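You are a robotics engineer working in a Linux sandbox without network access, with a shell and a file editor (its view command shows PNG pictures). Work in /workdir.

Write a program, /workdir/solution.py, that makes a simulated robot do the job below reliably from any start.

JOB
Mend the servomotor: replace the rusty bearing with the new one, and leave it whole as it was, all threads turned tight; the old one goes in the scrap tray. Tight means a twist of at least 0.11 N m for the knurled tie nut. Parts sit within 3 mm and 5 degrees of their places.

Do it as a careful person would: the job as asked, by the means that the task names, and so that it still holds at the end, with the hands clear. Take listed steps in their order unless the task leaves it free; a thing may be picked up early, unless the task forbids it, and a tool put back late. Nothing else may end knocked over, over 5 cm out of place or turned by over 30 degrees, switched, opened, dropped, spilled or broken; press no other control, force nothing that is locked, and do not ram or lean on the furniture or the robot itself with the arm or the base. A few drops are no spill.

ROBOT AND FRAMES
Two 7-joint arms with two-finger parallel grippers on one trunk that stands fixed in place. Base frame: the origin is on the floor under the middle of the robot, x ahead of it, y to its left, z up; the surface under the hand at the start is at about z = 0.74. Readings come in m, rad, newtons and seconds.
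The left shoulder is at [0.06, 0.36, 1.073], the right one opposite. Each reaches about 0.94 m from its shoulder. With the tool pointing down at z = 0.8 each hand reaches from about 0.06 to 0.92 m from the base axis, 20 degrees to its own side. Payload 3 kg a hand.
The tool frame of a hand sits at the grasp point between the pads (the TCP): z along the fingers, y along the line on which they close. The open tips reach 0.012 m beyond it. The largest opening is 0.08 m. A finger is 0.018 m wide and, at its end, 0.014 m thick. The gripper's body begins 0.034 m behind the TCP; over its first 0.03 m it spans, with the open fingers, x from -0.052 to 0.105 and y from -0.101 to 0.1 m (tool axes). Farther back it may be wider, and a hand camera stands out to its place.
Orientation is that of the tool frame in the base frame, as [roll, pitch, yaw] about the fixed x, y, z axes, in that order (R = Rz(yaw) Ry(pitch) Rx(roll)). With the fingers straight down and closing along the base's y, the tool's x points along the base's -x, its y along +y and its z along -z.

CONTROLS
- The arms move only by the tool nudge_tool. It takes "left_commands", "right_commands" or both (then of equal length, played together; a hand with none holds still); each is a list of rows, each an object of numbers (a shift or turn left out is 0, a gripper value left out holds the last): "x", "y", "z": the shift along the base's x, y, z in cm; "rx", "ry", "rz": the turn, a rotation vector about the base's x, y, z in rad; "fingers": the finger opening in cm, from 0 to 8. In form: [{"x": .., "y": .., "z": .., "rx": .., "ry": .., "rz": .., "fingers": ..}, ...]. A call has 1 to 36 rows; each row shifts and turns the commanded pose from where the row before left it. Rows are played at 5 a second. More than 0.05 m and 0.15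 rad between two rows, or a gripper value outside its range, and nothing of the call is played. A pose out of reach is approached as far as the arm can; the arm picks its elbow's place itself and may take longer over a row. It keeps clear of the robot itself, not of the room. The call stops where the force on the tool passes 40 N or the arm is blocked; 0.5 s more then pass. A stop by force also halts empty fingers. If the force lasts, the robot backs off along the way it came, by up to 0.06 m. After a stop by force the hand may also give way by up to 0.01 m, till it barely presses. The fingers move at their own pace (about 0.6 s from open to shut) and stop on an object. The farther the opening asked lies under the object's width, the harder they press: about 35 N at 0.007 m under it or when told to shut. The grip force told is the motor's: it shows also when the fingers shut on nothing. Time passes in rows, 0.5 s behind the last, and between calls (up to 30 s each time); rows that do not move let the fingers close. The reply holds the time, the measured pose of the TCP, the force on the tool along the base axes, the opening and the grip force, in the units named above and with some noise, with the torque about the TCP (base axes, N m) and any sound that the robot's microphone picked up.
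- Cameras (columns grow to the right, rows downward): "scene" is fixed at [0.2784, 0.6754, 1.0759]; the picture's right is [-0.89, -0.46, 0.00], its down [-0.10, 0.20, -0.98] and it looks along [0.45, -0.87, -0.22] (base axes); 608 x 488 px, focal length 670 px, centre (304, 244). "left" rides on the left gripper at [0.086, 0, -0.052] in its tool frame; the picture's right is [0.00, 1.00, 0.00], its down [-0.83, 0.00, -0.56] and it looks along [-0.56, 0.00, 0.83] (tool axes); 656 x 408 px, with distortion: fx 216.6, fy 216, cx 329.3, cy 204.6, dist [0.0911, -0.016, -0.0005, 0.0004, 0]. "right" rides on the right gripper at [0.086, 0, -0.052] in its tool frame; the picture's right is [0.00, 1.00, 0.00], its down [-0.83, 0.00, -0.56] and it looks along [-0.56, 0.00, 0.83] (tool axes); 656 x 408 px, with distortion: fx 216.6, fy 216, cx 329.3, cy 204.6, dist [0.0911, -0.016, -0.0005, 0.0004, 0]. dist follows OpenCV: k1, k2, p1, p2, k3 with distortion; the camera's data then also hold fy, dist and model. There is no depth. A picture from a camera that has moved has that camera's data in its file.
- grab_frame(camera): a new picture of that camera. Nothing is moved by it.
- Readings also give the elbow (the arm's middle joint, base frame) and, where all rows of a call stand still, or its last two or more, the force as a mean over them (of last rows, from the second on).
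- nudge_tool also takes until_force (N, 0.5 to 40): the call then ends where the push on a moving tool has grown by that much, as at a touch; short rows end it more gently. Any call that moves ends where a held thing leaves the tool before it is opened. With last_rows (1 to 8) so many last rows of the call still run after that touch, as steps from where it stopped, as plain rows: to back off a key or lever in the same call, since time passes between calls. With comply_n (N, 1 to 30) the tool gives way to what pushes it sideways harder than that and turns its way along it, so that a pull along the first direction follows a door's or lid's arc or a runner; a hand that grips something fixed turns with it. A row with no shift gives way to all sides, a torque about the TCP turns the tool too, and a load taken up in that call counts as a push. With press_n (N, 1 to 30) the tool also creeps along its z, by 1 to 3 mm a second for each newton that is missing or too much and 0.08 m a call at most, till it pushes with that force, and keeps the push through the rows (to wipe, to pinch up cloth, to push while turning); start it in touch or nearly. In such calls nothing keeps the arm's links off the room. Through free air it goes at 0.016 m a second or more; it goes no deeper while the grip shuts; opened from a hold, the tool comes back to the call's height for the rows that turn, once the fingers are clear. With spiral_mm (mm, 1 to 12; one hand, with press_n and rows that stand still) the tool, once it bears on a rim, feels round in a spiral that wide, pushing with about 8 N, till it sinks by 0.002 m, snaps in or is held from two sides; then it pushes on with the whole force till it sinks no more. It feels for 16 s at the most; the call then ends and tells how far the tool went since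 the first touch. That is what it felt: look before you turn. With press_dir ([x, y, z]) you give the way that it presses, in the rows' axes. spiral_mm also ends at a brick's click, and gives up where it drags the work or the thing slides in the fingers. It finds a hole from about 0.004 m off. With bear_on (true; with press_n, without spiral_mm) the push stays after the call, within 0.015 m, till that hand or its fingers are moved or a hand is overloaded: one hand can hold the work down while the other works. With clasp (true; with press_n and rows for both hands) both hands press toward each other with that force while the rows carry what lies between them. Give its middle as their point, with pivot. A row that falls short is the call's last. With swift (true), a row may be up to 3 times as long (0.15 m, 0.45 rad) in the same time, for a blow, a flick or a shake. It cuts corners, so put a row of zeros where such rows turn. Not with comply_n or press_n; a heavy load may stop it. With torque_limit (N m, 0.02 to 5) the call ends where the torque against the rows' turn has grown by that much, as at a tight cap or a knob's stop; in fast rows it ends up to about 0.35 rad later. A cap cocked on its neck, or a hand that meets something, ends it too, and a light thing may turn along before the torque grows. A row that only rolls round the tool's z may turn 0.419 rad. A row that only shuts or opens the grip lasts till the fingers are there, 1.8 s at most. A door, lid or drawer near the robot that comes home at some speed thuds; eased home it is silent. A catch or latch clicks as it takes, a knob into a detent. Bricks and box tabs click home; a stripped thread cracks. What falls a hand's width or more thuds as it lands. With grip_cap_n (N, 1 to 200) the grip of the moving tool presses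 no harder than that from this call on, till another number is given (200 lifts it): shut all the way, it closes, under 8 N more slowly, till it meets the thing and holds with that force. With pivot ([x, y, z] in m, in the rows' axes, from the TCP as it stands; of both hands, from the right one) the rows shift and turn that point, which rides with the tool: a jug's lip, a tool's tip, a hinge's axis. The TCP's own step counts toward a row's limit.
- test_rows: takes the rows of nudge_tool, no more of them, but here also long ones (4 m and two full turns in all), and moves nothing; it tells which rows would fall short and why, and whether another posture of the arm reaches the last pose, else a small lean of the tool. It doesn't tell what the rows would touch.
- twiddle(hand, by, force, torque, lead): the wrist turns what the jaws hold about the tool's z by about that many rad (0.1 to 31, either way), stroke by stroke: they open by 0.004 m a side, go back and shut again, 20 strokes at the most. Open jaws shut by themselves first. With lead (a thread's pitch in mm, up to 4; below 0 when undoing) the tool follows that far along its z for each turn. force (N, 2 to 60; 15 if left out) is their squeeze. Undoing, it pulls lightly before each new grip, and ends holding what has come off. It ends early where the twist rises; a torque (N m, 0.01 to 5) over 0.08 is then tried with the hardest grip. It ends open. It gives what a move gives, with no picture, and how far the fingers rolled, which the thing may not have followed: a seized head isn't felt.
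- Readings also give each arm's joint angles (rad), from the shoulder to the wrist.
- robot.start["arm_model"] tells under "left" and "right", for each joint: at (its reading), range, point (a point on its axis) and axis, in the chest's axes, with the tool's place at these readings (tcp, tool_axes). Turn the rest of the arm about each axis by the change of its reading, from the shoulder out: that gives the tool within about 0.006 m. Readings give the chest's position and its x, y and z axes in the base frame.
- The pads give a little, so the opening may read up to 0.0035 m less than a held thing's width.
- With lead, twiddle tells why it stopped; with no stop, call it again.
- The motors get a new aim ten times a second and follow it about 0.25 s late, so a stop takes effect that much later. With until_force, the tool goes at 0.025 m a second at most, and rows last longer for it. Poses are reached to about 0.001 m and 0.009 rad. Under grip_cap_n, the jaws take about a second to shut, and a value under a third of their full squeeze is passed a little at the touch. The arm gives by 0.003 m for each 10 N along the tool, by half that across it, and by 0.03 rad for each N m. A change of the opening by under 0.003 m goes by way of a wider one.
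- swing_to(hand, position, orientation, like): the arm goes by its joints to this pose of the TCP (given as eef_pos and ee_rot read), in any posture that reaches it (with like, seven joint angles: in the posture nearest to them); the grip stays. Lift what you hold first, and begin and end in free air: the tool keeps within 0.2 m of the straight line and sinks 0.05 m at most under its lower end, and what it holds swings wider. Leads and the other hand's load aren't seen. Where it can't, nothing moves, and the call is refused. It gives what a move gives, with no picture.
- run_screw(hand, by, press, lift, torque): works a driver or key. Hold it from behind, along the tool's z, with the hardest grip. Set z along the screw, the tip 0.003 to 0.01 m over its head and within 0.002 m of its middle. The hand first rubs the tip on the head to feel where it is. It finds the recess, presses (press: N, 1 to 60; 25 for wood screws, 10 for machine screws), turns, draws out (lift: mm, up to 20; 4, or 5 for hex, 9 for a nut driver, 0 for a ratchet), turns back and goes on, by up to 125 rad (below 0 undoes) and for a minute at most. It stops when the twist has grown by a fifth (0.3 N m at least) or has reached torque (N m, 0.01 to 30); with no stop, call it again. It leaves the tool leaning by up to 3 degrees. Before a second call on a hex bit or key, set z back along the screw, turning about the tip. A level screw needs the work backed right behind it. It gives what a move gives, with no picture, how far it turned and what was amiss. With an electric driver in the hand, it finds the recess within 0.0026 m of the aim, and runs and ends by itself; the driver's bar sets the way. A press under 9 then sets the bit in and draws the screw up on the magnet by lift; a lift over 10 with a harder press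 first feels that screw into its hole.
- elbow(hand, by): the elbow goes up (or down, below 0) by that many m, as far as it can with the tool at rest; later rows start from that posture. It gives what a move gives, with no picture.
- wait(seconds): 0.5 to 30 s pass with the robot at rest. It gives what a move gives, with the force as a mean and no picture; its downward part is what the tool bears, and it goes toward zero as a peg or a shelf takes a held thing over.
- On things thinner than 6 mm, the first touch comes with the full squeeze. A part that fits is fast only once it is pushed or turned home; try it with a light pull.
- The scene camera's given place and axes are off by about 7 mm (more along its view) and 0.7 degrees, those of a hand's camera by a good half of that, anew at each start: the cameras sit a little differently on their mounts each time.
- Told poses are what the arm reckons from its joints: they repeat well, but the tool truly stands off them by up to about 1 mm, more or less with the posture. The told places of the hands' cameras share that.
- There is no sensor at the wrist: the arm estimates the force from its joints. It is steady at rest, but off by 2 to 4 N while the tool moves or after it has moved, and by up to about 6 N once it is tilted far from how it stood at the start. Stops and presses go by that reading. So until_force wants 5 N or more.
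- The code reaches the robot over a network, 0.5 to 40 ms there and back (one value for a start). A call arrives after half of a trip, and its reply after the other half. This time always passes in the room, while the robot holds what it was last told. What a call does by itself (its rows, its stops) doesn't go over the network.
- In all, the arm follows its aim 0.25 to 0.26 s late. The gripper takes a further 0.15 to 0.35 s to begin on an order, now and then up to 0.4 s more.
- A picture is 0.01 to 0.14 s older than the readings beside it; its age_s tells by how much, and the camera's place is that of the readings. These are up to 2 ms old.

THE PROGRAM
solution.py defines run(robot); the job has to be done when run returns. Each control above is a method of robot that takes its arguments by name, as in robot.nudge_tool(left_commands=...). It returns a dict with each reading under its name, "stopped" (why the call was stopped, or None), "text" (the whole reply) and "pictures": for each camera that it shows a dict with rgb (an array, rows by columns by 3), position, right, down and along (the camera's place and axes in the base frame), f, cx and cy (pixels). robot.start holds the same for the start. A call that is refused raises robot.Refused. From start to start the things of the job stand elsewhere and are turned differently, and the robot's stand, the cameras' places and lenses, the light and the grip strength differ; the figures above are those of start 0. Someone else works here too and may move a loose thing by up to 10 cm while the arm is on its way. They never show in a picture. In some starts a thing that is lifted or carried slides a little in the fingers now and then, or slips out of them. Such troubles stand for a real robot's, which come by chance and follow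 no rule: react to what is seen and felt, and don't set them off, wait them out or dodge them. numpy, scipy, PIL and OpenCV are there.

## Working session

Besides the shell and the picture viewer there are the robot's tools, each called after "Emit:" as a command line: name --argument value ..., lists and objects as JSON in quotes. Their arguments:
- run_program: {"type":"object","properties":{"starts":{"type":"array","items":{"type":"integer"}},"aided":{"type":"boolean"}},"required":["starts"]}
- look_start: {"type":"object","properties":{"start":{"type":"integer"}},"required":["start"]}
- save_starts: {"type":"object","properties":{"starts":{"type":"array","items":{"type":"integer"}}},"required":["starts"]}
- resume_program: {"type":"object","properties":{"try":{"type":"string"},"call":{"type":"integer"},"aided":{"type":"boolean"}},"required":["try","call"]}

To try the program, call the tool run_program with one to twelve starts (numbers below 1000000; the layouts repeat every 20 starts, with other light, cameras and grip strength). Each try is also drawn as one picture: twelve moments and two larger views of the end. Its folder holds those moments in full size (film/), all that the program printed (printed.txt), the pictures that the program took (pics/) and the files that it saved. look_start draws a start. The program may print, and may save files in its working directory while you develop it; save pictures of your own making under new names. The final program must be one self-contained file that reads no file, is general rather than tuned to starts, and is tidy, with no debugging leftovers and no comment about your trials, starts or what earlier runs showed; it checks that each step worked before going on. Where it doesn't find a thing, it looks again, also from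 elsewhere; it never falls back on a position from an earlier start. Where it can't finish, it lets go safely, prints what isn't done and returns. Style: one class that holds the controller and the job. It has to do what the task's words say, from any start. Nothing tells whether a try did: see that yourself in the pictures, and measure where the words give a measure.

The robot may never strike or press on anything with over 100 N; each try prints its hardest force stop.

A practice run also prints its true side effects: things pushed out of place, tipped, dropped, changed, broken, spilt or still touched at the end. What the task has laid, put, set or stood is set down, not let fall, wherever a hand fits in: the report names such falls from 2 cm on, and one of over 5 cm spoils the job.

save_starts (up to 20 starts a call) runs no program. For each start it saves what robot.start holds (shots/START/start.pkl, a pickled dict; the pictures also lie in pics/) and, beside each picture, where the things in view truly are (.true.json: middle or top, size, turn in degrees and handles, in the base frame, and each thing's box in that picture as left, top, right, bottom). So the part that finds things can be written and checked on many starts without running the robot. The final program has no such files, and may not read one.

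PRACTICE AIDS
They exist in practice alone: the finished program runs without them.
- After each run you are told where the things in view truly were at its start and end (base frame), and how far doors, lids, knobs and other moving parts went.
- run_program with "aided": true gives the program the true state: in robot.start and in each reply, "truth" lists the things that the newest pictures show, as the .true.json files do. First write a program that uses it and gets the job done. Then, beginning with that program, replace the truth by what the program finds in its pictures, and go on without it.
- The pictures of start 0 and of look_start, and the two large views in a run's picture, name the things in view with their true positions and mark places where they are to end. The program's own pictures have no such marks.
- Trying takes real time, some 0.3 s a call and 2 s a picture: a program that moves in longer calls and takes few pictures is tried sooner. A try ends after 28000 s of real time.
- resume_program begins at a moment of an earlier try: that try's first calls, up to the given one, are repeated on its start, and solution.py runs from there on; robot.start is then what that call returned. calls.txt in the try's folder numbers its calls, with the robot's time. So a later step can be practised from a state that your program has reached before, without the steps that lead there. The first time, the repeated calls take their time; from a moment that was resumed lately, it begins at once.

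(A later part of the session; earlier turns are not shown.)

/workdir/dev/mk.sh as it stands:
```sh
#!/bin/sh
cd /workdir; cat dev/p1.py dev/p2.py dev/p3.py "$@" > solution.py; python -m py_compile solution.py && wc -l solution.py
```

```bash
cd /workdir; sed -n 420,900p solution.py
```

```text
                weighted = slopes.T * strength / (1 + (4 * miss / reach) ** 2) ** 2
                step = -np.linalg.solve(weighted @ slopes + np.eye(len(free)), weighted @ miss + amount)
                amount, miss = amount + step, miss + slopes @ step
            self.mount[hand] = moved(amount)[1]
        return moved(amount)[0], np.sum(strength * np.exp(-(miss / 0.9) ** 2)) / (len(miss) + 10 * len(views))

    @staticmethod
    def edge_maps(view):
        """How strong an edge each pixel lies on, for eight directions."""
        if 'edges' not in view:
            image = cv2.GaussianBlur(view['image'], (0, 0), 0.7)
            level = cv2.blur(image.mean(2), (7, 7)) + 30
            dx, dy = (cv2.Sobel(image, cv2.CV_32F, *order, scale=0.125) for order in ((1, 0), (0, 1)))
            slopes = [np.linalg.norm(dx * math.cos(angle) + dy * math.sin(angle), axis=2) / level
                      for angle in np.arange(8) * math.pi / 8]
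            edges = [1 - 0.06 / (0.06 + (slopes[i] - slopes[i - 4]).clip(0)) for i in range(8)]
            view['edges'] = np.array([cv2.GaussianBlur(e, (0, 0), 0.6) - 0.7 * cv2.blur(e, (11, 11)) for e in edges])
        return view['edges']

    def scan(self, views, boxes, pose, shifts, others=()):
        """Tries a shape at each of the shifts. Returns the pose that lies best on edges, and its score."""
        score = np.zeros(len(shifts))
        for view in views:
            maps = self.edge_maps(view)
            points, _, normals = self.outline(view, boxes, pose, others)
            keep = slice(None, None, 1 + len(points) // 200)
            pixels = self.project(view, to_world(pose, points[keep]) + shifts[:, None])
            pixels = np.clip(np.rint(pixels), 0, np.array(maps.shape[:0:-1]) - 1).astype(int)
            direction = np.rint(np.arctan2(normals[keep, 1], normals[keep, 0]) * 8 / math.pi).astype(int) % 8
            score += maps[direction, pixels[..., 1], pixels[..., 0]].sum(1) / (len(direction) + 10)
        return shifted(pose, shifts[score.argmax()]), score.max()

    @staticmethod
    def likeness(view, name, pixels):
        """From 0 where these pixels show mat, wood or tray to 1 where they show the thing's colour."""
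        colour = sample(view['colour'], pixels)
        grounds = [ground for ground in (MAT, WOOD, RED) if ground not in COLOURS[name]]
        own, other = (np.min([np.linalg.norm((colour - c) * (1, 1, 0.2), axis=-1) for c in choice], 0)
                      for choice in (COLOURS[name], grounds))
        return 1 / (1 + (own / (other + 1e-6)) ** 2)

    def patches(self, view, name, radius, height):
        """Points at this height where the picture shows a patch of the thing's colour and size, the best first."""
        step, eye = radius / 5, self.camera(view)[0]
        reach = min(0.7, 40 * radius)
        x, y = np.meshgrid(np.arange(max(0.25, eye[0] - reach), min(0.92, eye[0] + reach), step),
                           np.arange(max(-0.6, eye[1] - reach), min(0.65, eye[1] + reach), step))
        points = np.dstack([x, y, 0 * x + height])
        alike = self.likeness(view, name, self.project(view, points))
        contrast = cv2.GaussianBlur(alike, (0, 0), 3) - cv2.GaussianBlur(alike, (0, 0), 7)
        peaks = (contrast == cv2.dilate(contrast, np.ones((9, 9)))) & (contrast > 0.03)
        points = points[peaks][np.argsort(-contrast[peaks])]
        return points[self.visible(view, points, [])]

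    def tint(self, view, name, pose):
        """How well a part's place has its colour, and how well the ring around that place has."""
        points, pixels, _ = self.outline(view, SHAPES[name][:1], pose, self.things(name))
        if len(points) < 10:
            return 0.0, 0.0
        middle = self.project(view, pose[:3, 3])
        ring = middle + 1.3 * np.linalg.norm(pixels - middle, axis=1).max() * circle(24)
        inside = self.project(view, to_world(pose, 0.75 * points))
        return self.likeness(view, name, inside[None]).mean(), self.likeness(view, name, ring[None]).mean()

    def novelty(self, view, name, pose):
        """From 1 where a part's edges in a picture are its own, to 0 where they are all those of other things."""
        others = self.things(name)
        _, pixels, normals = self.outline(view, SHAPES[name], pose, others)
        if self.on_axis(name, pose) or not len(pixels):
            return 1.0
        shared = np.zeros(len(pixels), bool)
        for thing in others:
            _, known, across = self.outline(view, *thing, others)
            step = pixels[:, None] - known
            shared |= np.any((abs(normals @ across.T) > 0.9) & (abs(np.sum(step * across, 2)) < 2)
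                             & (np.linalg.norm(step, axis=2) < 8), 1)
        return min(1.0, (1 - shared.mean()) / 0.65)

    def on_mat(self, view, point, radius):
        """Whether the picture shows mostly mat round a point, which it does not round things in print."""
        ring = np.c_[circle(24) * radius + point[:2], np.full(24, self.table)]
        colour = sample(view['colour'], self.project(view, ring[None]))
        return np.mean(np.linalg.norm(colour * (1, 1, 0.1), axis=-1) < 0.12) > 0.55

    def spot_furniture(self, view, name):
        """The best match for the stand, the board or the tray anywhere in a picture."""
        radius, height, turns = {'stand': (0.035, 0.06, range(0, 180, 6)), 'board': (0.11, 0.009, range(0, 360, 4)),
                                 'tray': (0.05, 0.014, range(0, 180, 6))}[name]
        boxes, trials = self.shape(name), []
        for x, y, _ in self.patches(view, name, radius, self.table + height)[:3]:
            trials += [self.scan([view], boxes, placed((x, y, self.table), (0, 0, turn)), grid(0.03, 0.0025))
                       for turn in np.radians(turns)]
        trials.sort(key=lambda trial: -trial[1])
        return best(self.fit([view], boxes, pose, (0.005, 0.005, 0.003, 0, 0, 0.05)) for pose, _ in trials[:8])

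    def calibrate(self, views, pose):
        """Finds the camera's offset on its mount together with the stand, from views of the motor from all round."""
        boxes, seen = self.shape('stand'), []
        for view in views:
            rough = self.scan([view], boxes, pose, grid(0.016, MM, (-0.006, -0.002, 0.002, 0.006)))[0]
            seen.append(self.fit([view], boxes, rough, (0.005, 0.005, 0.005, 0, 0, 0.05))[0])
        effects = np.concatenate([np.c_[np.eye(3)[:, :2], -view['axes'].T] for view in views])
        solved = np.linalg.lstsq(effects, np.concatenate([p[:3, 3] - UP * self.table for p in seen]), rcond=None)[0]
        self.mount[self.hand] = self.mount[self.hand] + np.r_[solved[2:], 0, 0, 0]
        pose = placed((*solved[:2], self.table), (0, 0, heading(seen[0])))
        spread = (0.003, 0.003, 0, 0, 0, 0.03, *[0.004] * 3, *[0.01] * 3)
        return self.fit(views, boxes, pose, spread, spans=(4, 3, 2, 2, 2))

    def grounded(self, view, point, height):
        """The place on the line of sight through a point that is this high over the face beneath it."""
        eye = self.camera(view)[0]
        levels = np.arange(min(0.1, eye[2] - self.table - 0.03), -MM, -0.5 * MM) + self.table
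        line = eye + np.outer((eye[2] - levels - height) / (eye[2] - point[2]), point - eye)
        floors = self.floor(line)
        first = np.argmax(floors > levels - 0.25 * MM)
        return np.r_[line[first, :2], floors[first] + height]

    def postures(self, name):
        """The ways a part can lie on a level face: its turn, and the height of its middle."""
        radius, height = self.extent(name)
        rolls, ways = ((0,), 180) if name in RINGS else ((0, math.pi), 360)
        twists = np.radians(range(0, 90, 10)) if name == 'cap' else (0,)
        return ([((roll, 0, twist), height) for roll in rolls for twist in twists]
                + [((math.pi / 2, 0, turn), radius) for turn in np.radians(range(0, ways, 15))])

    def match(self, views, name, pose, spread, **options):
        """Fits a thing near a pose. Returns the pose and how sure it is that the thing is there."""
        pose, quality = self.fit(views, self.shape(name), pose, spread, self.things(name), **options)
        if name in FURNITURE:
            return pose, quality
        tint = max(self.tint(view, name, pose)[0] for view in views)
        return pose, math.sqrt(quality * tint) * self.has_room(name, pose)

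    def recognise(self, view, name, pose):
        """The match for a part that is expected to stand within a few mm of a pose."""
        start = self.scan([view], SHAPES[name], pose, grid(0.004, 0.0005), self.things(name))[0]
        return self.match([view], name, start, (0.002, 0.002, 0, 0, 0, 0.05))

    def spot_part(self, view, name, near):
        """The matches for a loose part anywhere in a picture and in any posture, the best first."""
        radius, found, others = self.extent(name)[0], [], self.things(name)
        points = self.patches(view, name, radius, self.table + 0.015)[:40]
        points = points[np.argsort(np.arange(len(points)) + 60 * np.linalg.norm(points[:, :2] - near[:2], axis=1))]
        points = [point for point in points if self.clearance(self.grounded(view, point, 0.008), others) > MM
                  and (point[0] < self.back() - 0.03 or self.on_mat(view, point, 2.2 * radius))]
        for point in points[:8]:
            trials = [(*self.scan([view], SHAPES[name], placed(self.grounded(view, point, height), turn),
                                  grid(0.8 * radius, MM), others), height) for turn, height in self.postures(name)]
            fits = []
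            for pose, _, height in sorted(trials, key=lambda trial: -trial[1])[:4]:
                pose[:3, 3] = self.grounded(view, pose[:3, 3], height)
                fits.append(self.match([view], name, pose, LEVEL))
            pose, score = best(fits)
            if self.visible(view, rim_points([(SHAPES[name][:1], pose)]), others).mean() > 0.4:
                found.append((pose, score * self.novelty(view, name, pose) - 0.3 * self.tint(view, name, pose)[1]))
        return sorted(found, key=lambda fit: -fit[1])

    def spot_leaning(self, views, name, pose):
        """The best match near a pose for a part that leans on something, either way up."""
        radius, trials = self.extent(name)[0], []
        shifts = grid(0.6 * radius, radius / 8, radius * np.arange(-2, 7) / 8)
        starts = [np.eye(3)] if name in RINGS else [pose[:3, :3], (pose @ OVER)[:3, :3]]
        angles = np.arange(0.25, 1.3 if name in RINGS else 0.6, 0.25)
        for start, angle, way in itertools.product(starts, angles, np.radians(range(0, 360, 30))):
            leaning = placed(pose[:3, 3])
            leaning[:3, :3] = turned((angle * math.cos(way), angle * math.sin(way), 0)) @ start
            trials.append(self.scan(views, SHAPES[name], leaning, shifts, self.things(name)))
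        trials.sort(key=lambda trial: -trial[1])
        spans = (12, 9, 6, 4, 3, 2) if name == 'cap' else (5, 4, 3, 2, 2)
        return best(self.match(views, name, trial, FREE, spans=spans) for trial, _ in trials[:14])

    def spot_on_motor(self, view, name):
        """The match for a part that has fallen onto the motor: on its top face, or at any height on its own axis."""
        boxes, seat = SHAPES[name], self.seat(name)
        raised = self.scan([view], boxes, seat, np.outer(np.arange(3, 30, 0.5) * MM, UP), self.things(name))[0]
        matches = [(pose, self.match([view], name, pose, [0.0003] * 3)[1]) for pose in (seat, raised)]
        top, shifts = self.poses['stand'] @ placed(UP * (MOTOR_FACE + self.extent(name)[1])), grid(0.032, MM)
        shifts = shifts[self.has_room(name, top, shifts)]
        if name in RINGS and len(shifts):
            matches.append(self.match([view], name, self.scan([view], boxes, top, shifts)[0], LEVEL))
        return best(matches)

    def teeth_up(self, view, pose):
        """The pulley's pose, turned over if need be so that its toothed end is on top of its smooth hub."""
        eye = to_local(pose, self.camera(view)[0])
        angle = math.atan2(eye[1], eye[0]) + np.linspace(-0.7, 0.7, 30)
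        roughness = []
        for end in (1, -1):
            points = np.array([np.c_[10 * np.cos(angle), 10 * np.sin(angle), 0 * angle + end * z] for z in (4, 5, 6)])
            brightness = sample(view['colour'], self.project(view, to_world(pose, points * MM)))[..., 2].mean(0)
            roughness.append(np.abs(np.diff(brightness, 2)).mean())
        return pose if roughness[0] > roughness[1] else pose @ OVER

    def seal_covered(self, view):
        """Whether the blue seal of the new bearing on the shaft is hidden where the spacer belongs."""
        ring = to_world(self.seat('new bearing'), np.c_[7.2 * circle(24), np.full(24, 3.5)] * MM)
        blue = sample(view['colour'], self.project(view, ring[None]))[0, :, 1]
        seen = self.visible(view, ring, self.things('spacer'))
        return seen.any() and blue[seen].mean() < 0.25

    def see_grasp(self, view):
        """Measures how the held part sits between the pads; it can slide along them and turn about their axis."""
        boxes, tool = SHAPES[self.held], self.tool()
        bare = {**view, 'blockers': view['blockers'][:1]}
        slides = np.outer(np.arange(-3, TIPS / MM + 4, 0.5) * MM, tool[:3, 2])
        fits = []
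        for turn in (0, -0.1, 0.1, -0.2, 0.2, -0.35, 0.35):
            grasp = placed(self.grasp[:3, 3], (0, turn, 0))
            grasp[:3, :3] = grasp[:3, :3] @ self.grasp[:3, :3]
            start = self.scan([bare], boxes, tool @ grasp, slides)[0]
            pose, quality = self.fit([bare], boxes, start, (0, 0, 0.001, 0, 0.02, 0), (), tool[:3, :3], (3, 2, 2))
            fits.append((pose, quality - 0.15 * math.sqrt(abs(turn))))
        pose, quality = best(fits)
        if quality > 0.25:
            self.grasp = np.linalg.inv(tool) @ pose
            view['blockers'][1] = boxes, pose

    # ---- Moving a hand

    def call(self, control, **arguments):
        """Runs one control of the robot and notices when the held part is gone."""
        self.state = getattr(self.robot, control)(**arguments)
        name = self.held
        if name and self.read('grip_width') < 0.7 * self.width:
            self.lose(name)
            self.resync()
            raise RuntimeError(f'the {name} slipped out of the fingers')

    def lose(self, name):
        """Notes that a part is no longer where the model has it."""
        self.lost[name], self.held = self.where(name), None
        self.fitted.discard(name)
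        self.poses.pop(name, None)

    def resync(self):
        """Takes the measured pose for the commanded one, with the yaw counted the way the wrist is wound."""
        tool = self.tool()
        yaw = wrap(heading(tool), self.side * (self.read('joint angles')[6] - 1.2))
        pitch = math.atan2(tool[2, 0], -tool[2, 2])
        self.aim[self.hand] = {'position': tool[:3, 3], 'axes': tool[:3, :3], 'pitch': pitch, 'yaw': yaw}

    def trim(self):
        """Lets the next move make up for what the hand at rest is off its aim."""
        aim = self.aim[self.hand]
        error = self.tool()[:3, 3] - aim['position']
        aim['position'] = aim['position'] + error * (1.0 if np.linalg.norm(error) > 0.0015 else 0.5)

    def rows_to(self, position, yaw, pitch, pace, hop):
        """The rows that lead from the commanded pose to a new one, which becomes the commanded one."""
        aim = self.aim[self.hand]
        shift, turn, nod, axes = position - aim['position'], yaw - aim['yaw'], pitch - aim['pitch'], aim['axes']
        skew = Rotation.from_matrix(axes @ hand_pose(0, aim['yaw'], aim['pitch'])[:3, :3].T).as_rotvec()
        only_rolls = np.abs([*shift[:2], *skew, pitch, nod]).max() < 1e-6 and abs(shift[2]) < 0.004
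        angle = math.hypot(turn, nod) + np.linalg.norm(skew)
        count = max(1, math.ceil(np.linalg.norm(shift) / pace), math.ceil(angle / (0.41 if only_rolls else 0.14)))
        remains = np.linspace(1, 0, count + 1)
        path = position - np.outer(remains, shift)
        if hop:
            level = np.maximum(self.safe_level(path, aim['pitch']), self.safe_level(path, pitch))
            path[1:-1, 2] = np.maximum(path[:, 2], level)[1:-1]
        rows = []
        for left, step in zip(remains[1:], np.diff(path, axis=0)):
            before, axes = axes, turned(skew * left) @ hand_pose(0, yaw - turn * left, pitch - nod * left)[:3, :3]
            numbers = [*(100 * step), *Rotation.from_matrix(axes @ before.T).as_rotvec()]
            rows.append(dict(zip(('x', 'y', 'z', 'rx', 'ry', 'rz'), map(float, numbers))))
        self.aim[self.hand] = {'position': position, 'axes': axes, 'pitch': pitch, 'yaw': yaw}
        return rows

    def move(self, position=None, yaw=None, pitch=None, pace=0.038, rest=0, hop=False, **options):
        """Moves in a line, or hops over what is in the way. Returns False where an expected touch ended the move."""
        aim, tool = self.aim[self.hand], self.tool()
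        position = aim['position'] if position is None else np.array(position, float)
        yaw, pitch = aim['yaw'] if yaw is None else yaw, aim['pitch'] if pitch is None else pitch
        if Rotation.from_matrix(tool[:3, :3] @ aim['axes'].T).magnitude() > 0.02:
            self.resync()
        elif np.linalg.norm(tool[:3, 3] - aim['position']) > 0.002:
            aim['position'] = tool[:3, 3]
        rows = self.rows_to(position, yaw, pitch, pace, hop) + [{'z': 0}] * rest
        for first in range(0, len(rows), 36):
            self.call('nudge_tool', **{f'{self.hand}_commands': rows[first:first + 36]}, **options)
            if self.state['stopped'] and not options:
                self.resync()
                raise RuntimeError(f'the {self.hand} hand was stopped on its way')
            if self.state['stopped'] or 'press_n' in options:
                self.aim[self.hand]['position'] = np.r_[position[:2], self.read('eef_pos')[2]]
            if self.state['stopped']:
                return False
        return True

    def height(self, z, **options):
        """Moves straight up or down."""
        return self.move(np.r_[self.aim[self.hand]['position'][:2], z], **options)

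    def grip(self, opening, force=200):
        """Opens or shuts the fingers, and returns the opening that they came to."""
        self.call('nudge_tool', **{f'{self.hand}_commands': [{'fingers': min(8.0, 100 * opening)}]}, grip_cap_n=force)
        return self.read('grip_width')

    def rise(self, pitch=0.0, pace=0.038):
        """Goes straight up until the hand is clear of everything on the table, also with this pitch."""
        aim = self.aim[self.hand]
        level = max(self.safe_level(aim['position'][None], lean)[0] for lean in (pitch, aim['pitch']))
        if aim['position'][2] < level - 0.002:
            self.height(level, pace=pace)

    def travel(self, position, yaw, pitch=0.0):
        """Goes to a pose on a way that is clear of everything on the table."""
        aim = self.aim[self.hand]
        sideways = math.dist(aim['position'][:2], position[:2]) > 0.005
        if sideways or math.hypot(yaw - aim['yaw'], pitch - aim['pitch']) > 0.05:
            level = max(self.safe_level(position[None], lean)[0] for lean in (pitch, aim['pitch']))
            self.rise(pitch)
            self.move((*position[:2], max(level, position[2])), yaw, pitch, hop=True)
        self.move(position, yaw, pitch, rest=2)
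        if np.linalg.norm(self.tool()[:3, 3] - position) > 0.01:
            raise RuntimeError(f'the {self.hand} hand does not reach that far')

    def twisted(self):
        """Whether the shoulder has been wound round, as a far lean of the hand can leave it."""
        return abs(self.read('joint angles')[2]) > 1.0

    def withdraw(self):
        """Takes the hand up and aside, and unwinds the arm there."""
        twisted, position = self.twisted(), np.array([0.47, 0.4 * self.side, self.table + 0.27])
        self.travel(position, 0.0)
        if twisted and not self.held:
            self.call('swing_to', hand=self.hand, position=position.tolist(), orientation=[0, math.pi, 0], like=EASY)
            self.resync()

    @staticmethod
    def stretch(hand, position):
        """The way from a hand's shoulder to a position, seen from above."""
        return np.array([position[0] - 0.06, position[1] - (0.36 if hand == 'left' else -0.36), 0])

    def reaches(self, hand, position):
        return np.linalg.norm(self.stretch(hand, position)) < REACH

    def hand_for(self, position, wanted):
        """The wanted hand if it reaches the position, else the nearer one."""
        nearer = 'left' if position[1] > 0 else 'right'
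        return wanted if self.reaches(wanted, position) else nearer

    def use_hand(self, hand):
        """Changes to a hand; the idle one moves aside."""
        if hand != self.hand or self.twisted():
            self.withdraw()
            self.hand = hand

    def wrist_span(self):
        """The lowest and the highest yaw that the wrist can roll to where it is."""
        zero = self.aim[self.hand]['yaw'] - self.side * self.read('joint angles')[6]
        return sorted(zero + self.side * limit for limit in WRIST)

    def look(self):
        picture = self.robot.grab_frame(camera=self.hand)['pictures'][self.hand]
        self.trim()
        return self.make_view(picture)

    # ---- Finding things

    def survey(self, name):
        """Searches for the stand, the board or the tray from high up."""
        for x, y in ((0.5, 0.05), (0.5, 0.28), (0.5, -0.12), (0.62, 0.05), (0.4, 0.1)):
            self.travel(np.array([x, self.side * y, self.table + 0.3]), 0.0)
            pose, quality = self.spot_furniture(self.look(), name)
            if quality > 0.42:
                self.relocate(name, placed((*pose[:2, 3], self.table), (0, 0, heading(pose))))
                return
        raise RuntimeError(f'the {name} is nowhere to be seen')

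    def relocate(self, name, pose):
        """Notes a new pose for a piece of furniture; what lay on it is taken to have gone along."""
        if name in self.poses:
            old = self.poses[name]
            if name != 'board' and abs(wrap(heading(pose) - heading(old))) > math.pi / 2:
                pose = pose @ placed(0, (0, 0, math.pi))
            for part in set(self.poses) - set(FURNITURE):
                if self.lies_on(part, name):
                    self.poses[part] = pose @ np.linalg.inv(old) @ self.poses[part]
        self.poses[name] = pose

    def lies_on(self, name, furniture):
        return beside(*to_local(self.poses[furniture], self.poses[name][:3, 3])[:2] / MM, SHAPES[furniture][0]) < 0

    def track(self, view, name):
        """Measures a piece of furniture anew. Returns whether it still stands where it stood."""
        old = self.poses[name]
        pose, quality = self.match([view], name, old, (0.002, 0.002, 0, 0, 0, 0.02))
        if quality < 0.45:
            start = self.scan([view], self.shape(name), old, grid(0.012, MM), self.things(name))[0]
            pose, quality = best([(pose, quality), self.match([view], name, start, (0.002, 0.002, 0, 0, 0, 0.04))])
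        if quality < 0.3:
            self.survey(name)
            return False
        self.poses[name] = pose
        return apart(pose, old) < 0.004

    def learn_camera(self):
        """Looks at the whole motor from all round, to learn how the camera of this hand sits."""
        way, views = self.stretch(self.hand, self.poses['stand'][:3, 3]), []
        foot = self.poses['stand'][:3, 3] - way * max(0.0, 1 - REACH / np.linalg.norm(way))
        self.grip(0.08)
        for height, yaw in ((0.19, 0.0), (0.135, 1.0), (0.135, -0.5), (0.135, -2.0), (0.18, -3.0)):
            self.move(foot + UP * height, self.side * yaw, 0.0, rest=2)
            views.append(self.look())
        pose, quality = self.calibrate(views, self.poses['stand'])
        if quality < 0.5:
            self.mount[self.hand] = np.zeros(6)
            raise RuntimeError('the motor is not seen clearly')
        self.poses['stand'] = pose
        return views

    def touch_pulley(self, force):
        """Puts the shut finger tips on the pulley and returns the height of its top."""
        top = self.poses['stand'][:3, 3] + UP * MOTOR_TOP
        self.travel(top + UP * (TIPS + 0.022), 0.0)
        self.grip(0)
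        touched = not self.height(top[2] + TIPS - 0.012, pace=0.002, until_force=force)
        height = self.read('eef_pos')[2] - TIPS - 0.0006
        self.height(self.table + HIGH)
        self.grip(0.08)
        if not touched:
            raise RuntimeError('the pulley is not felt')
        return height

    def set_up(self):
        """Finds the furniture, and brings both cameras and the table's height in line with the arms."""
        self.hand = 'right'
        self.use_hand('left')
        self.survey('stand')
        self.use_hand(self.hand_for(self.poses['stand'][:3, 3], 'left'))
        views = self.learn_camera()
        self.table = self.poses['stand'][2, 3] = self.touch_pulley(6) - MOTOR_TOP
        self.poses['stand'] = self.calibrate(views, self.poses['stand'])[0]
        for name in ('board', 'tray'):
            self.survey(name)
        self.poses['new bearing'] = self.poses['board'] @ placed(np.array(SPARE) * MM)
        self.use_hand('right' if self.hand == 'left' else 'left')
        self.learn_camera()

    def hover(self, name, pose, across=False):
        """Takes a picture from over a part: turned for gripping it, or across that, as far as the sight is free."""
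        position, yaw, _, width, opening = self.plan_grip(name, pose)
        beside_motor = apart(pose, self.poses['stand']) < 0.16
        position[2] = max(position[2] + 0.035, self.table + beside_motor * (MOTOR_TOP + TIPS + 0.005))
        drawbacks = {}
        for choice, cost in self.easy_yaws(yaw, math.pi / 4):
            sight = np.linspace(to_world(hand_pose(position, choice, 0), CAMERA), pose[:3, 3] + 0.004 * UP, 50)
            hidden = self.clearance(sight, self.things(name)).min() < 0 and not self.on_axis(name, pose)
            drawbacks[choice] = cost + 5 * hidden + self.crowding(name, position, choice, 0, width, opening)
        for turn in (0, math.pi / 2) if across else (0,):
            yaw = min((cost + 1.5 * abs(abs(choice - yaw) - turn), choice) for choice, cost in drawbacks.items())[1]
        if abs(self.read('grip_width') - opening) > 0.003:
            self.grip(opening)
        self.travel(position, yaw)
        return self.look()

    def carrier(self, name):
        """The hand that takes a part to where it is to end."""
        if name == 'rusty bearing':
            return self.hand_for(self.poses['tray'][:3, 3], 'right')
        return self.hand_for(self.seat(name)[:3, 3], 'left')

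    def find(self, name):
        """Ends with a hand over the part and returns its pose."""
        wanted = self.carrier(name)
        if name in self.fitted:
            self.use_hand(self.hand_for(self.seat(name)[:3, 3], wanted))
            if not self.track(self.hover(name, self.seat(name)), 'stand'):
                raise RuntimeError('the stand has been moved')
            return self.seat(name)
        if name in self.poses:
            pose = self.poses[name]
            self.use_hand(self.hand_for(pose[:3, 3], wanted))
            seen, score = self.recognise(self.hover(name, pose), name, pose)
            if score > 0.6:
                self.poses[name] = seen
                return seen
            self.lose(name)
        return self.search(name, wanted)
```

```bash
cd /workdir; sed -n 900,1367p solution.py
```

```text
    def examine(self, name, pose):
        """Looks closely at a likely match from two sides. Returns the pose that suits both pictures, and its score."""
        views, guesses = [], [pose]
        for across in (True, False):
            views.append(self.hover(name, pose, across))
            matches = self.spot_part(views[-1], name, guesses[0][:3, 3]) + [self.spot_on_motor(views[-1], name)]
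            guesses += [guess for guess, _ in matches if apart(guess, guesses[0]) < 0.02]
            pose, score = best(self.match(views, name, guess, LEVEL if across else FREE) for guess in guesses)
            if score < 0.3:
                return pose, score
        leaning, leaning_score = self.spot_leaning(views, name, pose)
        pose, score = best([(pose, score), (leaning, leaning_score - 0.07)])
        if name != 'cap' and apart(pose, self.seat(name)) < 0.002:
            pose = placed(pose[:3, 3])
        if name == 'pulley':
            pose = self.teeth_up(views[0], pose)
        elif name == 'cap':
            quarters = round((heading(self.lost[name]) - heading(pose)) / (math.pi / 2))
            pose = pose @ placed(0, (0, 0, quarters * math.pi / 2))
        elif name in RINGS and pose[:3, 2] @ (-0.4, 0, 1) < 0:
            pose = pose @ OVER
        score *= min(self.novelty(view, name, pose) for view in views)
        expected = math.dist(pose[:3, 3], self.lost[name][:3, 3]) < 0.015
        return pose, score + 0.07 * expected - 0.15 * sum(apart(pose, doubt) < 0.01 for doubt in self.doubts)

    def sightings(self, name, wanted):
        """Yields the matches for a lost part, view by view, from where it was last seen outward."""
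        last = self.lost[name]
        if last[2, 3] < self.table + 0.04:
            yield [(last, 1.0)]
        first = np.array([min(last[0, 3], self.back() - 0.05), last[1, 3]])
        stations = [np.array([x, y]) for x in (0.48, 0.66) for y in (-0.4, -0.22, -0.05, 0.12, 0.29, 0.46)]
        stations.sort(key=lambda station: math.dist(station, first))
        for station, yaw in [(first, 0.0), (first, -1.6), *((station, 0.0) for station in stations),
                             *((station, -1.6) for station in stations[:5])]:
            self.use_hand(self.hand_for(station, wanted))
            self.travel(np.r_[station, self.table + 0.17], self.side * yaw)
            self.grip(0.08)
            view = self.look()
            matches = self.spot_part(view, name, last[:3, 3])[:3] + [self.spot_on_motor(view, name)]
            yield sorted(matches, key=lambda match: -match[1])

    def examinations(self, name, wanted):
        """Adds up what speaks for each place, and yields a close look at those where the part is likely to be."""
        clues = []
        for matches in self.sightings(name, wanted):
            clues += [(guess, score - 0.3) for guess, score in matches if score > 0.3]
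            for guess, _ in matches:
                weight = sum(share for place, share in clues if apart(place, guess) < 0.015)
                if weight > 0.25 and any(self.reaches(hand, guess[:3, 3]) for hand in HANDS):
                    self.use_hand(self.hand_for(guess[:3, 3], wanted))
                    yield self.examine(name, guess)
                    clues.append((guess, -weight - 0.3))

    def search(self, name, wanted):
        """Looks for a lost part until it is clearly seen, or else takes the best fair match."""
        matches = []
        for match in self.examinations(name, wanted):
            matches.append(match)
            if match[1] > 0.6:
                break
        pose, score = best(matches)
        if score < 0.5:
            raise RuntimeError(f'the {name} is nowhere to be seen')
        self.use_hand(self.hand_for(pose[:3, 3], wanted))
        self.poses[name] = pose
        del self.lost[name]
        return pose

    # ---- Taking and placing parts

    def crowding(self, name, position, yaw, pitch, width, opening):
        """How close the hand comes to other things in a pose; 0 with room to spare."""
        hand = [(hand_shape(width, opening), hand_pose(position, yaw, pitch))]
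        points = rim_points(hand)
        lowest = points[:, 2].min()
        things = [([box for box in boxes if tilt(pose) > 0.1 or pose[2, 3] + box[6] * MM > lowest], pose)
                  for boxes, pose in self.things(name) if math.dist(pose[:2, 3], position[:2]) < 0.35]
        gaps = np.r_[self.clearance(points, things), self.clearance(rim_points(things), hand)]
        behind = np.max(points[:, 0] - 0.35 * (points[:, 2] - self.table)) - self.back()
        return 0.3 * np.sum(np.clip(1 - gaps / 0.008, 0, None) ** 4) + 50 * max(0, behind)

    def easy_yaws(self, first, period):
        """The yaws that the wrist can take in steps from the first, each with a small cost for its awkwardness."""
        yaws = [wrap(first + turn, -1.3 * self.side) for turn in np.arange(0, 2 * math.pi - 0.01, period)]
        return [(yaw, 0.02 * (yaw + 0.2 * self.side) ** 2) for yaw in yaws if abs(yaw + 1.3 * self.side) < 2.4]

    @staticmethod
    def openings(width):
        """The openings for a part of this width, each with a cost for being narrow."""
        return [(width + 0.013, 0.0), (width + 0.007, 0.5)]

    def on_axis(self, name, pose):
        """Whether a part in this pose is upright on its own shaft or stud."""
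        return np.linalg.norm(pose[:2, 3] - self.seat(name)[:2, 3]) < 0.003 and tilt(pose) < 0.3

    def grips(self, name, pose):
        """Yields the ways to grip a part, each after its cost: the regrips that it takes and how unsure it is."""
        (radius, height), axis, lying = self.extent(name), pose[:3, 2], abs(pose[2, 2]) < 0.6
        first = heading(pose) if name == 'cap' and not lying else math.atan2(axis[1], axis[0])
        middle = pose[:3, 3] + (0 if lying else GRIPS[name] * MM * UP)
        for yaw, yaw_cost in self.easy_yaws(first, math.pi / 2 if name == 'cap' else math.pi / 18):
            ahead, aside, _ = turned(yaw * UP).T
            by_ends = abs(axis @ aside) > 0.7
            width = 2 * (height if by_ends else radius)
            floor = self.floor(middle + np.outer((1, -1), aside) * (width / 2 + 0.003)).max()
            steep = [STEEP] if math.cos(yaw) < -0.5 and floor < self.table + 0.05 else []
            for pitch, offset in itertools.product([0.0, 0.35, -0.35, 0.55, -0.55, *steep], (0, 1, -1)):
                lean = math.pi if by_ends else abs(wrap(pitch - math.atan2(axis @ ahead, axis[2])))
                cost = yaw_cost + 100 * (by_ends - abs(axis @ aside)) ** 2 + abs(pitch) ** 0.25
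                cost += 2 * sum(lean > limit for limit in (UPRIGHT, math.pi / 4, 3 * math.pi / 4))
                cost += 2 * (offset != lying * round(axis @ ahead))
                cost += sum(4 * math.exp(-4 * (wrap(yaw - old_yaw, 0, math.pi) ** 2 + (pitch - old_pitch) ** 2))
                            for old_yaw, old_pitch in self.tried)
                position = middle + 0.005 * offset * ahead
                if not self.on_axis(name, pose):
                    position[2] = max(position[2], floor + depth_of_tips(pitch) + MM)
                    cost += 2000 * max(0, position[2] - pose[2, 3] - GRIPS[name] * MM - 0.004)
                for opening, opening_cost in self.openings(width):
                    yield cost + opening_cost, position, yaw, pitch, width, opening

    def plan_grip(self, name, pose):
        """The best grip that has room: position, yaw, pitch, the width of the part and the opening."""
        least, choice = math.inf, None
        for cost, *grip in sorted(self.grips(name, pose), key=lambda option: option[0]):
            if cost >= least:
                break
            cost += self.crowding(name, *grip)
            if cost < least:
                least, choice = cost, grip
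        return choice

    def take_hold(self, name, pose):
        """Notes a part as held; the pads have centred and squared it. One held by its ends counts as lying."""
        self.held, self.grasp, self.width = name, np.linalg.inv(self.tool()) @ pose, self.read('grip_width')
        level = hand_pose(0, 0, math.pi / 2 if abs(self.grasp[1, 2]) > 0.7 else self.lean())
        twist = math.pi / 2 * round(heading(level @ self.grasp) / (math.pi / 2))
        self.grasp = placed(self.grasp[:3, 3] * (1, 0, 1)) @ level.T @ placed(0, (0, 0, twist))
        self.fitted.discard(name)
        self.poses.pop(name, None)
        self.bumps, self.doubts, self.tried = [], [], []

    def lean(self):
        """The pitch of the hand at which the held part would be upright."""
        return math.atan2(self.grasp[0, 2], -self.grasp[2, 2])

    def pick(self, name):
        """Finds a part, grips it and lifts it clear."""
        pose = self.find(name)
        position, yaw, pitch, width, opening = self.plan_grip(name, pose)
        self.tried.append((yaw, pitch))
        if abs(self.read('grip_width') - opening) > 0.003:
            self.grip(opening)
        self.travel(np.r_[position[:2], self.aim[self.hand]['position'][2]], yaw, pitch)
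        if not self.move(position, pace=0.005, until_force=10):
            if self.read('eef_pos')[2] > position[2] + 0.003:
                raise RuntimeError(f'the fingers met something beside the {name}')
            self.height(self.read('eef_pos')[2] + 0.0005)
        for _ in range(3):
            excess = self.grip(0) + PADS - width
            if abs(excess) < 0.003:
                break
            self.grip(opening)
            self.height(self.aim[self.hand]['position'][2] + math.copysign(MM, excess), pace=MM, until_force=8)
        else:
            self.lose(name)
            self.doubts += [pose] if excess < 0 else []
            raise RuntimeError(f'the fingers do not close on the {name}')
        self.take_hold(name, pose)
        z = self.aim[self.hand]['position'][2]
        if not self.height(z + 0.012, pace=0.004, until_force=30 if name == 'pulley' else 15):
            self.held, self.poses[name] = None, pose
            raise RuntimeError(f'the {name} does not come free')
        self.rise(pace=0.015)

    def fetch(self, name):
        """Picks a part up, by way of the mat until it is upright in the hand that takes it to its place."""
        for _ in range(6):
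            self.pick(name)
            if abs(self.lean()) < UPRIGHT and self.hand == self.carrier(name):
                return
            self.lay_on_mat()
        raise RuntimeError(f'the {name} does not stay upright')

    def hand_position(self, middle, yaw, pitch):
        """Where the tool is when the middle of the held part is at this place."""
        return middle - hand_pose(0, yaw, pitch)[:3, :3] @ self.grasp[:3, 3]

    def plan_release(self, middle, yaws):
        """The yaw, pitch and opening with the most room for letting the held part go at this place."""
        pitch = float(np.clip(wrap(self.lean(), 0, math.pi / 2), -LEAN, LEAN))
        pitch *= abs(pitch) > 0.06
        width, options = self.width + PADS, []
        for (yaw, yaw_cost), (opening, opening_cost) in itertools.product(yaws, self.openings(width)):
            crowding = self.crowding(self.held, self.hand_position(middle, yaw, pitch), yaw, pitch, width, opening)
            options.append((yaw_cost + opening_cost + crowding, yaw, pitch, opening))
        return min(options)[1:]

    def bring(self, furniture, place, clear, period, twist=0.0):
        """Carries the held part to this clear height over a place on the furniture, looking at both on arrival.

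        The hand is turned against the furniture by the twist and any multiple of the period. Returns the
        opening to let go with.
        """
        for _ in range(4):
            middle = to_world(self.poses[furniture], place)
            yaws = self.easy_yaws(heading(self.poses[furniture]) + twist, period)
            yaw, pitch, _ = self.plan_release(middle, yaws)
            self.travel(self.hand_position(middle, yaw, pitch) + UP * (clear + 0.016), yaw, pitch)
            view = self.look()
            self.see_grasp(view)
            if self.track(view, furniture):
                middle = to_world(self.poses[furniture], place)
                yaw = wrap(heading(self.poses[furniture]) + twist, yaw, period)
                yaw, pitch, opening = self.plan_release(middle, [(yaw, 0.0)])
                self.move(self.hand_position(middle, yaw, pitch) + UP * (clear + 0.005), yaw, pitch, pace=0.01)
                return opening
        raise RuntimeError(f'the {furniture} does not stay in place')

    def part_over(self, level):
        """How high the middle of the held part is over a level."""
        return self.where(self.held)[2, 3] - level

    def air_below(self):
        """How far the hand can sink before the held part or the finger tips touch the face beneath."""
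        position = self.tool()[:3, 3]
        foot = rim_points([(SHAPES[self.held], self.where(self.held))])[:, 2].min()
        return min(foot, position[2] - depth_of_tips(self.aim[self.hand]['pitch'])) - self.floor(position)

    def let_go(self, opening):
        """Opens the fingers and rises a little."""
        name, pose, self.held = self.held, self.where(self.held), None
        self.poses[name] = pose
        self.grip(opening)
        self.height(self.aim[self.hand]['position'][2] + 0.035, pace=0.015, rest=1)

    def lower(self, opening):
        """Lowers the held part until it or the finger tips touch down, and lets it go."""
        level = self.read('eef_pos')[2] - self.air_below()
        if self.height(level + 0.006, pace=0.005, until_force=7):
            self.height(level - 0.006, pace=0.002, until_force=6)
        if self.air_below() > 0.0045:
            self.see_grasp(self.look())
        if self.air_below() > 0.0045 and not self.bumps:
            self.bumps.append(([disc(15, -30, 0)], placed(self.where(self.held)[:3, 3])))
            raise RuntimeError(f'something is in the way of the {self.held}')
        self.height(self.read('eef_pos')[2] + 0.0007)
        self.let_go(opening)

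    def set_down(self, furniture, spot):
        """Stands the held part on the board or in the tray, and sees that it is there."""
        name, height = self.held, self.extent(self.held)[1]
        place = np.r_[spot, SHAPES[furniture][0][6]] * MM + UP * height
        self.lower(self.bring(furniture, place, 0.02, math.pi / 2 if name == 'cap' else math.pi / 18))
        pose = placed(np.r_[self.poses[name][:2, 3], self.table + place[2]], (0, 0, heading(self.poses[name])))
        self.poses[name], score = self.recognise(self.look(), name, pose)
        if score < 0.55:
            raise RuntimeError(f'the {name} is not where it was set down')

    def park(self):
        """Stands the held part on its spot of the board, or on the mat if that is taken or out of reach."""
        name = self.held
        spot = to_world(self.poses['board'], np.r_[PARKING.get(name, (0, 0)), 20] * MM)
        free = self.clearance(spot, self.things(*FURNITURE) + self.bumps) > self.extent(name)[0] + 0.01
        if name in PARKING and free and self.reaches(self.hand, spot) and abs(self.lean()) < UPRIGHT:
            self.set_down('board', PARKING[name])
        else:
            self.lay_on_mat()
            self.find(name)

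    def lay_on_mat(self):
        """Sets the held part on the freest patch of mat: upright if it can be, else with its top toward the robot."""
        name, (radius, height) = self.held, self.extent(self.held)
        spots = np.array([(x, y, self.table + 0.005)
                          for x in np.arange(0.42, 0.61, 0.03) for y in np.arange(-0.2, 0.21, 0.025)])
        room = np.minimum(self.clearance(spots, self.things() + self.bumps), 0.1) - 0.1 * np.abs(spots[:, 1])
        quarters = round(self.lean() / (math.pi / 2))
        middle = np.r_[spots[room.argmax(), :2], self.table + (radius if quarters % 2 else height)]
        yaws = [(-3.0 * self.side * (quarters < 0), 0)] if quarters % 2 else self.easy_yaws(0, math.pi / 6)
        yaw, pitch, opening = self.plan_release(middle, yaws)
        self.travel(self.hand_position(middle, yaw, pitch) + UP * 0.045, yaw, pitch)
        self.see_grasp(self.look())
        self.lower(opening)
        self.lose(name)

    def slip_on(self, name):
        """Slides a part down its shaft or stud, feeling for the hole if it meets the tip. Returns the opening."""
        self.fetch(name)
        place = np.array(SEATS[name]) * MM + UP * THREAD * (name in NUTS)
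        clear = (STUD_TOP if name in NUTS else SHAFT_TOP) - place[2] + self.extent(name)[1]
        twist = -heading(hand_pose(0, 0, self.lean()) @ self.grasp)
        period = math.pi / 12
        if name == 'cap':
            period = 2 * math.pi if self.easy_yaws(heading(self.poses['stand']) + twist, 2 * math.pi) else math.pi
        opening = self.bring('stand', place, clear, period, twist)
        level = self.table + place[2]
        slack = 0.0018 if name in NUTS else {'cap': 0.003, 'pulley': 0.011}.get(name, 0.007)
        for _ in range(3):
            self.height(self.read('eef_pos')[2] - self.part_over(level) - 0.005, pace=0.003, until_force=7)
            if self.part_over(level) > slack:
                self.see_grasp(self.look())
            if self.part_over(level) <= slack:
                return opening
            self.move(press_n=8, spiral_mm=3, press_dir=[0, 0, -1], rest=2)
            self.aim[self.hand]['position'] = self.tool()[:3, 3]
        raise RuntimeError(f'the {name} does not slide on')

    def confirm_seated(self, name):
        """Sees from above that a part is at its place on the motor."""
        view = self.look()
        self.track(view, 'stand')
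        pose, score = self.match([view], name, self.seat(name), (0.0003, 0.0003, 0.001))
        seen = self.seal_covered(view) if name == 'spacer' else score > 0.5
        if not seen or pose[2, 3] > self.seat(name)[2, 3] + 0.0025:
            self.lose(name)
            raise RuntimeError(f'the {name} is not seen at its place')
        del self.poses[name]
        self.fitted.add(name)

    # ---- The nuts

    def regrip_nut(self, name, yaw, force):
        """Opens the fingers, winds the wrist to a yaw and grips the nut on its stud again."""
        self.grip(0.024)
        self.trim()
        self.move(yaw=yaw, pitch=0.0)
        self.trim()
        self.move(self.seat(name)[:3, 3] + UP * 0.011)
        if abs(self.grip(0, force) + PADS - 2 * self.extent(name)[0]) > 0.003:
            self.lose(name)
            raise RuntimeError(f'the {name} is not on its stud')

    def straddle_nut(self, name):
        """Lowers the open fingers round a nut on its stud."""
        self.find(name)
        self.grip(0.024)
        if not self.move(self.seat(name)[:3, 3] + UP * 0.011, pace=0.005, until_force=10):
            raise RuntimeError(f'the fingers met something beside the {name}')

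    def unscrew(self, name):
        """Turns a nut stroke by stroke until a light pull lifts it off its stud."""
        self.straddle_nut(name)
        low, high = self.wrist_span()
        for _ in range(15):
            self.regrip_nut(name, low, 200)
            self.height(self.aim[self.hand]['position'][2] + 0.0006, yaw=high)
            self.undone[name] += high - low
            if self.undone[name] > THREAD_TURN:
                z, loose = self.aim[self.hand]['position'][2], shifted(self.seat(name), UP * THREAD)
                if self.height(z + 0.008, pace=0.002, until_force=7):
                    self.take_hold(name, shifted(loose, UP * 0.008))
                    self.height(self.table + HIGH, pace=0.02)
                    return
                self.height(z)
        raise RuntimeError(f'the {name} does not come off')

    def screw_down(self, name):
        """Runs a nut that stands loose on its stud down to the cap, and turns it tight."""
        low, high = self.wrist_span()
        for stroke in range(27):
            self.regrip_nut(name, high, 12)
            if stroke % 9 < 2:
                self.move(yaw=low, press_n=4)
            else:
                self.height(self.aim[self.hand]['position'][2] - 0.0006, yaw=low)
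            if stroke % 9 == 8:
                self.regrip_nut(name, (low + high) / 2, 200)
                self.call('twiddle', hand=self.hand, by=9.0, force=30, torque=0.12, lead=0.8)
                self.resync()
                if 'rose' in str(self.state['stopped']):
                    self.regrip_nut(name, (low + high) / 2 + 0.6, 26)
                    self.move(yaw=(low + high) / 2 - 0.6)
                    return
        raise RuntimeError(f'the {name} does not come tight')

    # ---- The job

    def take_off(self, name):
        """Takes a part off the motor and parks it."""
        if name not in self.fitted:
            self.find(name)
            if not self.lies_on(name, 'stand'):
                return
        if name in NUTS and self.on_axis(name, self.where(name)):
            self.unscrew(name)
        else:
            self.pick(name)
        self.park()

    def scrap(self, name):
        """Takes a part off the motor and lays it in the tray."""
        beyond_fingers = len(self.tried) > 1 and name in self.poses and self.lies_on(name, 'tray')
        if not beyond_fingers:
            self.fetch(name)
            self.set_down('tray', (0, 0))

    def put_on(self, name):
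        """Puts a part on the shaft; the pulley is pushed until it has snapped home."""
        opening = self.slip_on(name)
        if name == 'pulley':
            way = self.part_over(self.seat(name)[2, 3]) + 0.008
            self.height(self.read('eef_pos')[2] - way, pace=0.002, until_force=16)
        self.let_go(opening)
        if name == 'pulley' and self.touch_pulley(14) > self.table + MOTOR_TOP + 0.002:
            raise RuntimeError('the pulley is not home')
        self.confirm_seated(name)

    def screw_on(self, name):
        """Puts a nut on its stud and turns it tight."""
        if name in self.lost:
            self.find(name)
        if self.on_axis(name, self.where(name)):
            self.straddle_nut(name)
        else:
            self.slip_on(name)
            self.poses[name], self.held = self.where(name), None
        self.screw_down(name)
        self.grip(0.024)
        self.height(self.table + HIGH - 0.005, pace=0.015, rest=1)
        self.confirm_seated(name)

    def check_scrap(self, name):
        """Sees that a part is still in the tray, and takes it there again if it is not."""
        self.use_hand(self.carrier(name))
        self.survey('tray')
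        self.find(name)
        if not self.lies_on(name, 'tray'):
            self.scrap(name)

    def make_safe(self):
        """After a mishap: rises clear, and puts down what the hand holds."""
        if not self.held:
            self.grip(self.read('grip_width') + 0.008)
        self.rise(pace=0.02)
        if self.held:
            self.park()

    def carry_out(self, step, *arguments):
        """Runs a step, and starts it afresh when one of its checks fails. Returns whether it was done."""
        for attempt in range(TRIES):
            try:
                if attempt:
                    self.make_safe()
                step(*arguments)
                return True
            except (RuntimeError, self.robot.Refused) as trouble:
                print(f'{trouble} at {self.state["time"]:.0f} s')
        return False

    def run(self):
        steps = [('find the motor, the board and the tray', self.set_up),
                 *((f'take off the {name}', self.take_off, name) for name in ('pulley', *NUTS, 'cap', 'spacer')),
                 ('scrap the rusty bearing', self.scrap, 'rusty bearing'),
                 *((f'put on the {name}', self.put_on, name) for name in ('new bearing', 'spacer', 'cap')),
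                 *((f'screw on the {name}', self.screw_on, name) for name in NUTS),
                 ('put on the pulley', self.put_on, 'pulley'),
                 ('see that the rusty bearing is in the tray', self.check_scrap, 'rusty bearing')]
        while steps and self.carry_out(*steps[0][1:]):
            del steps[0]
        if steps:
            self.carry_out(self.make_safe)
        self.carry_out(self.withdraw)
        print('Not done: ' + '; '.join(step[0] for step in steps) if steps else 'The servomotor is mended.')


def run(robot):
    MotorRepair(robot).run()
```

```bash
cd /workdir; dev/mk.sh dev/debug.py
```

```text
1443 solution.py
```

Emit:
run_program --starts '[562054,686138,301968]' --aided true

```text
start 562054: the program ran to its end; ended at 752 s after 495 calls; force stops 0; side effects: none; picture: runs/033_start562054/film.png
truly, at the start (base frame, m): motor service stand middle [0.578, 0.083, 0.785], turned -113.0 degrees; new bearing middle [0.62, 0.239, 0.758], turned -79.0 degrees; motor front cap middle [0.578, 0.083, 0.813], turned -113.0 degrees; knurled tie nut middle [0.609, 0.095, 0.831], turned -113.0 degrees; knurled tie nut middle [0.547, 0.07, 0.831], turned -113.0 degrees; belt pulley middle [0.578, 0.083, 0.837], turned -113.0 degrees; scrap tray top [0.665, -0.211, 0.744], turned -69.0 degrees; scrap tray middle [0.665, -0.211, 0.752], turned -69.0 degrees; motor parts board middle [0.666, 0.319, 0.75], turned -79.0 degrees; blue shop towel middle [0.619, 0.582, 0.756], its own corners [[0.639, 0.569, 0.741], [0.676, 0.634, 0.756], [0.671, 0.625, 0.763], [0.545, 0.496, 0.741]], 27% lying open; servomotor leaflet middle [0.943, 0.044, 0.873], turned -93.0 degrees
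truly, at the end (base frame, m): motor service stand middle [0.578, 0.083, 0.785], turned -113.0 degrees; motor rotor middle [0.578, 0.082, 0.801], turned -113.0 degrees; motor front cap middle [0.578, 0.082, 0.813], turned -113.0 degrees; knurled tie nut middle [0.609, 0.095, 0.831], turned 154.0 degrees; knurled tie nut middle [0.547, 0.07, 0.831], turned 157.0 degrees; belt pulley middle [0.578, 0.082, 0.837], turned -90.0 degrees; rusty bearing middle [0.664, -0.208, 0.747], turned -112.0 degrees; scrap tray top [0.665, -0.211, 0.744], turned -69.0 degrees; motor parts board middle [0.666, 0.319, 0.75], turned -79.0 degrees; scrap tray middle [0.665, -0.211, 0.752], turned -69.0 degrees
beyond 28.0; beyond 23.0; The servomotor is mended.
t 752.4 looks 51

start 686138: the program ran to its end; ended at 780 s after 495 calls; force stops 0; side effects: none; picture: runs/033_start686138/film.png
truly, at the start (base frame, m): motor service stand middle [0.54, -0.081, 0.785], turned -151.0 degrees; new bearing middle [0.51, 0.199, 0.758], turned -112.0 degrees; motor front cap middle [0.54, -0.081, 0.813], turned -151.0 degrees; knurled tie nut middle [0.572, -0.09, 0.831], turned -151.0 degrees; knurled tie nut middle [0.508, -0.072, 0.831], turned -151.0 degrees; belt pulley middle [0.54, -0.081, 0.837], turned -151.0 degrees; scrap tray top [0.624, -0.309, 0.744], turned -95.0 degrees; scrap tray middle [0.624, -0.309, 0.752], turned -95.0 degrees; motor parts board middle [0.591, 0.242, 0.75], turned -112.0 degrees; servomotor leaflet middle [0.875, -0.053, 0.873], turned -85.0 degrees; blue shop towel middle [0.568, 0.482, 0.756], its own corners [[0.589, 0.47, 0.741], [0.626, 0.535, 0.756], [0.621, 0.525, 0.763], [0.495, 0.396, 0.741]], 27% lying open
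truly, at the end (base frame, m): motor service stand middle [0.54, -0.081, 0.785], turned -151.0 degrees; motor rotor middle [0.54, -0.081, 0.801], turned -151.0 degrees; motor front cap middle [0.54, -0.081, 0.813], turned -151.0 degrees; knurled tie nut middle [0.572, -0.09, 0.831], turned 121.0 degrees; knurled tie nut middle [0.508, -0.073, 0.831], turned 122.0 degrees; belt pulley middle [0.54, -0.081, 0.837], turned -158.0 degrees; rusty bearing middle [0.624, -0.308, 0.747], turned -143.0 degrees; scrap tray top [0.624, -0.309, 0.744], turned -95.0 degrees; blue shop towel middle [0.568, 0.482, 0.756], its own corners [[0.589, 0.47, 0.741], [0.626, 0.535, 0.756], [0.621, 0.525, 0.763], [0.495, 0.396, 0.741]], 27% lying open; scrap tray middle [0.624, -0.309, 0.752], turned -95.0 degrees; motor parts board middle [0.591, 0.242, 0.75], turned -112.0 degrees
beyond 28.0; beyond 24.0; The servomotor is mended.
t 779.9 looks 52

start 301968: the program ran to its end; ended at 801 s after 513 calls; force stops 0; side effects: none; picture: runs/033_start301968/film.png
truly, at the start (base frame, m): motor service stand middle [0.672, -0.086, 0.785], turned -105.0 degrees; new bearing middle [0.606, 0.132, 0.758], turned -78.0 degrees; motor front cap middle [0.672, -0.086, 0.813], turned -105.0 degrees; knurled tie nut middle [0.701, -0.07, 0.831], turned -105.0 degrees; knurled tie nut middle [0.643, -0.103, 0.831], turned -105.0 degrees; belt pulley middle [0.672, -0.086, 0.837], turned -105.0 degrees; scrap tray top [0.667, -0.308, 0.744], turned -96.0 degrees; scrap tray middle [0.667, -0.308, 0.752], turned -96.0 degrees; motor parts board middle [0.65, 0.213, 0.75], turned -78.0 degrees; blue shop towel middle [0.619, 0.482, 0.756], its own corners [[0.639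, 0.469, 0.741], [0.676, 0.534, 0.756], [0.671, 0.525, 0.763], [0.545, 0.396, 0.741]], 27% lying open
truly, at the end (base frame, m): motor service stand middle [0.672, -0.087, 0.785], turned -105.0 degrees; motor rotor middle [0.672, -0.087, 0.801], turned -105.0 degrees; motor front cap middle [0.672, -0.086, 0.813], turned -105.0 degrees; knurled tie nut middle [0.701, -0.07, 0.831], turned 118.0 degrees; knurled tie nut middle [0.643, -0.103, 0.831], turned 161.0 degrees; belt pulley middle [0.672, -0.087, 0.837], turned -74.0 degrees; rusty bearing middle [0.667, -0.307, 0.747], turned -99.0 degrees; scrap tray top [0.667, -0.308, 0.744], turned -96.0 degrees; blue shop towel middle [0.619, 0.482, 0.756], its own corners [[0.639, 0.469, 0.741], [0.676, 0.534, 0.756], [0.671, 0.525, 0.763], [0.545, 0.396, 0.741]], 27% lying open; scrap tray middle [0.667, -0.308, 0.752], turned -96.0 degrees; motor parts board middle [0.65, 0.213, 0.75], turned -78.0 degrees
slid cap 5.3 0
beyond 28.0; the second nut slipped out of the fingers at 591 s
beyond 39.0; The servomotor is mended.
t 801.4 looks 55
```

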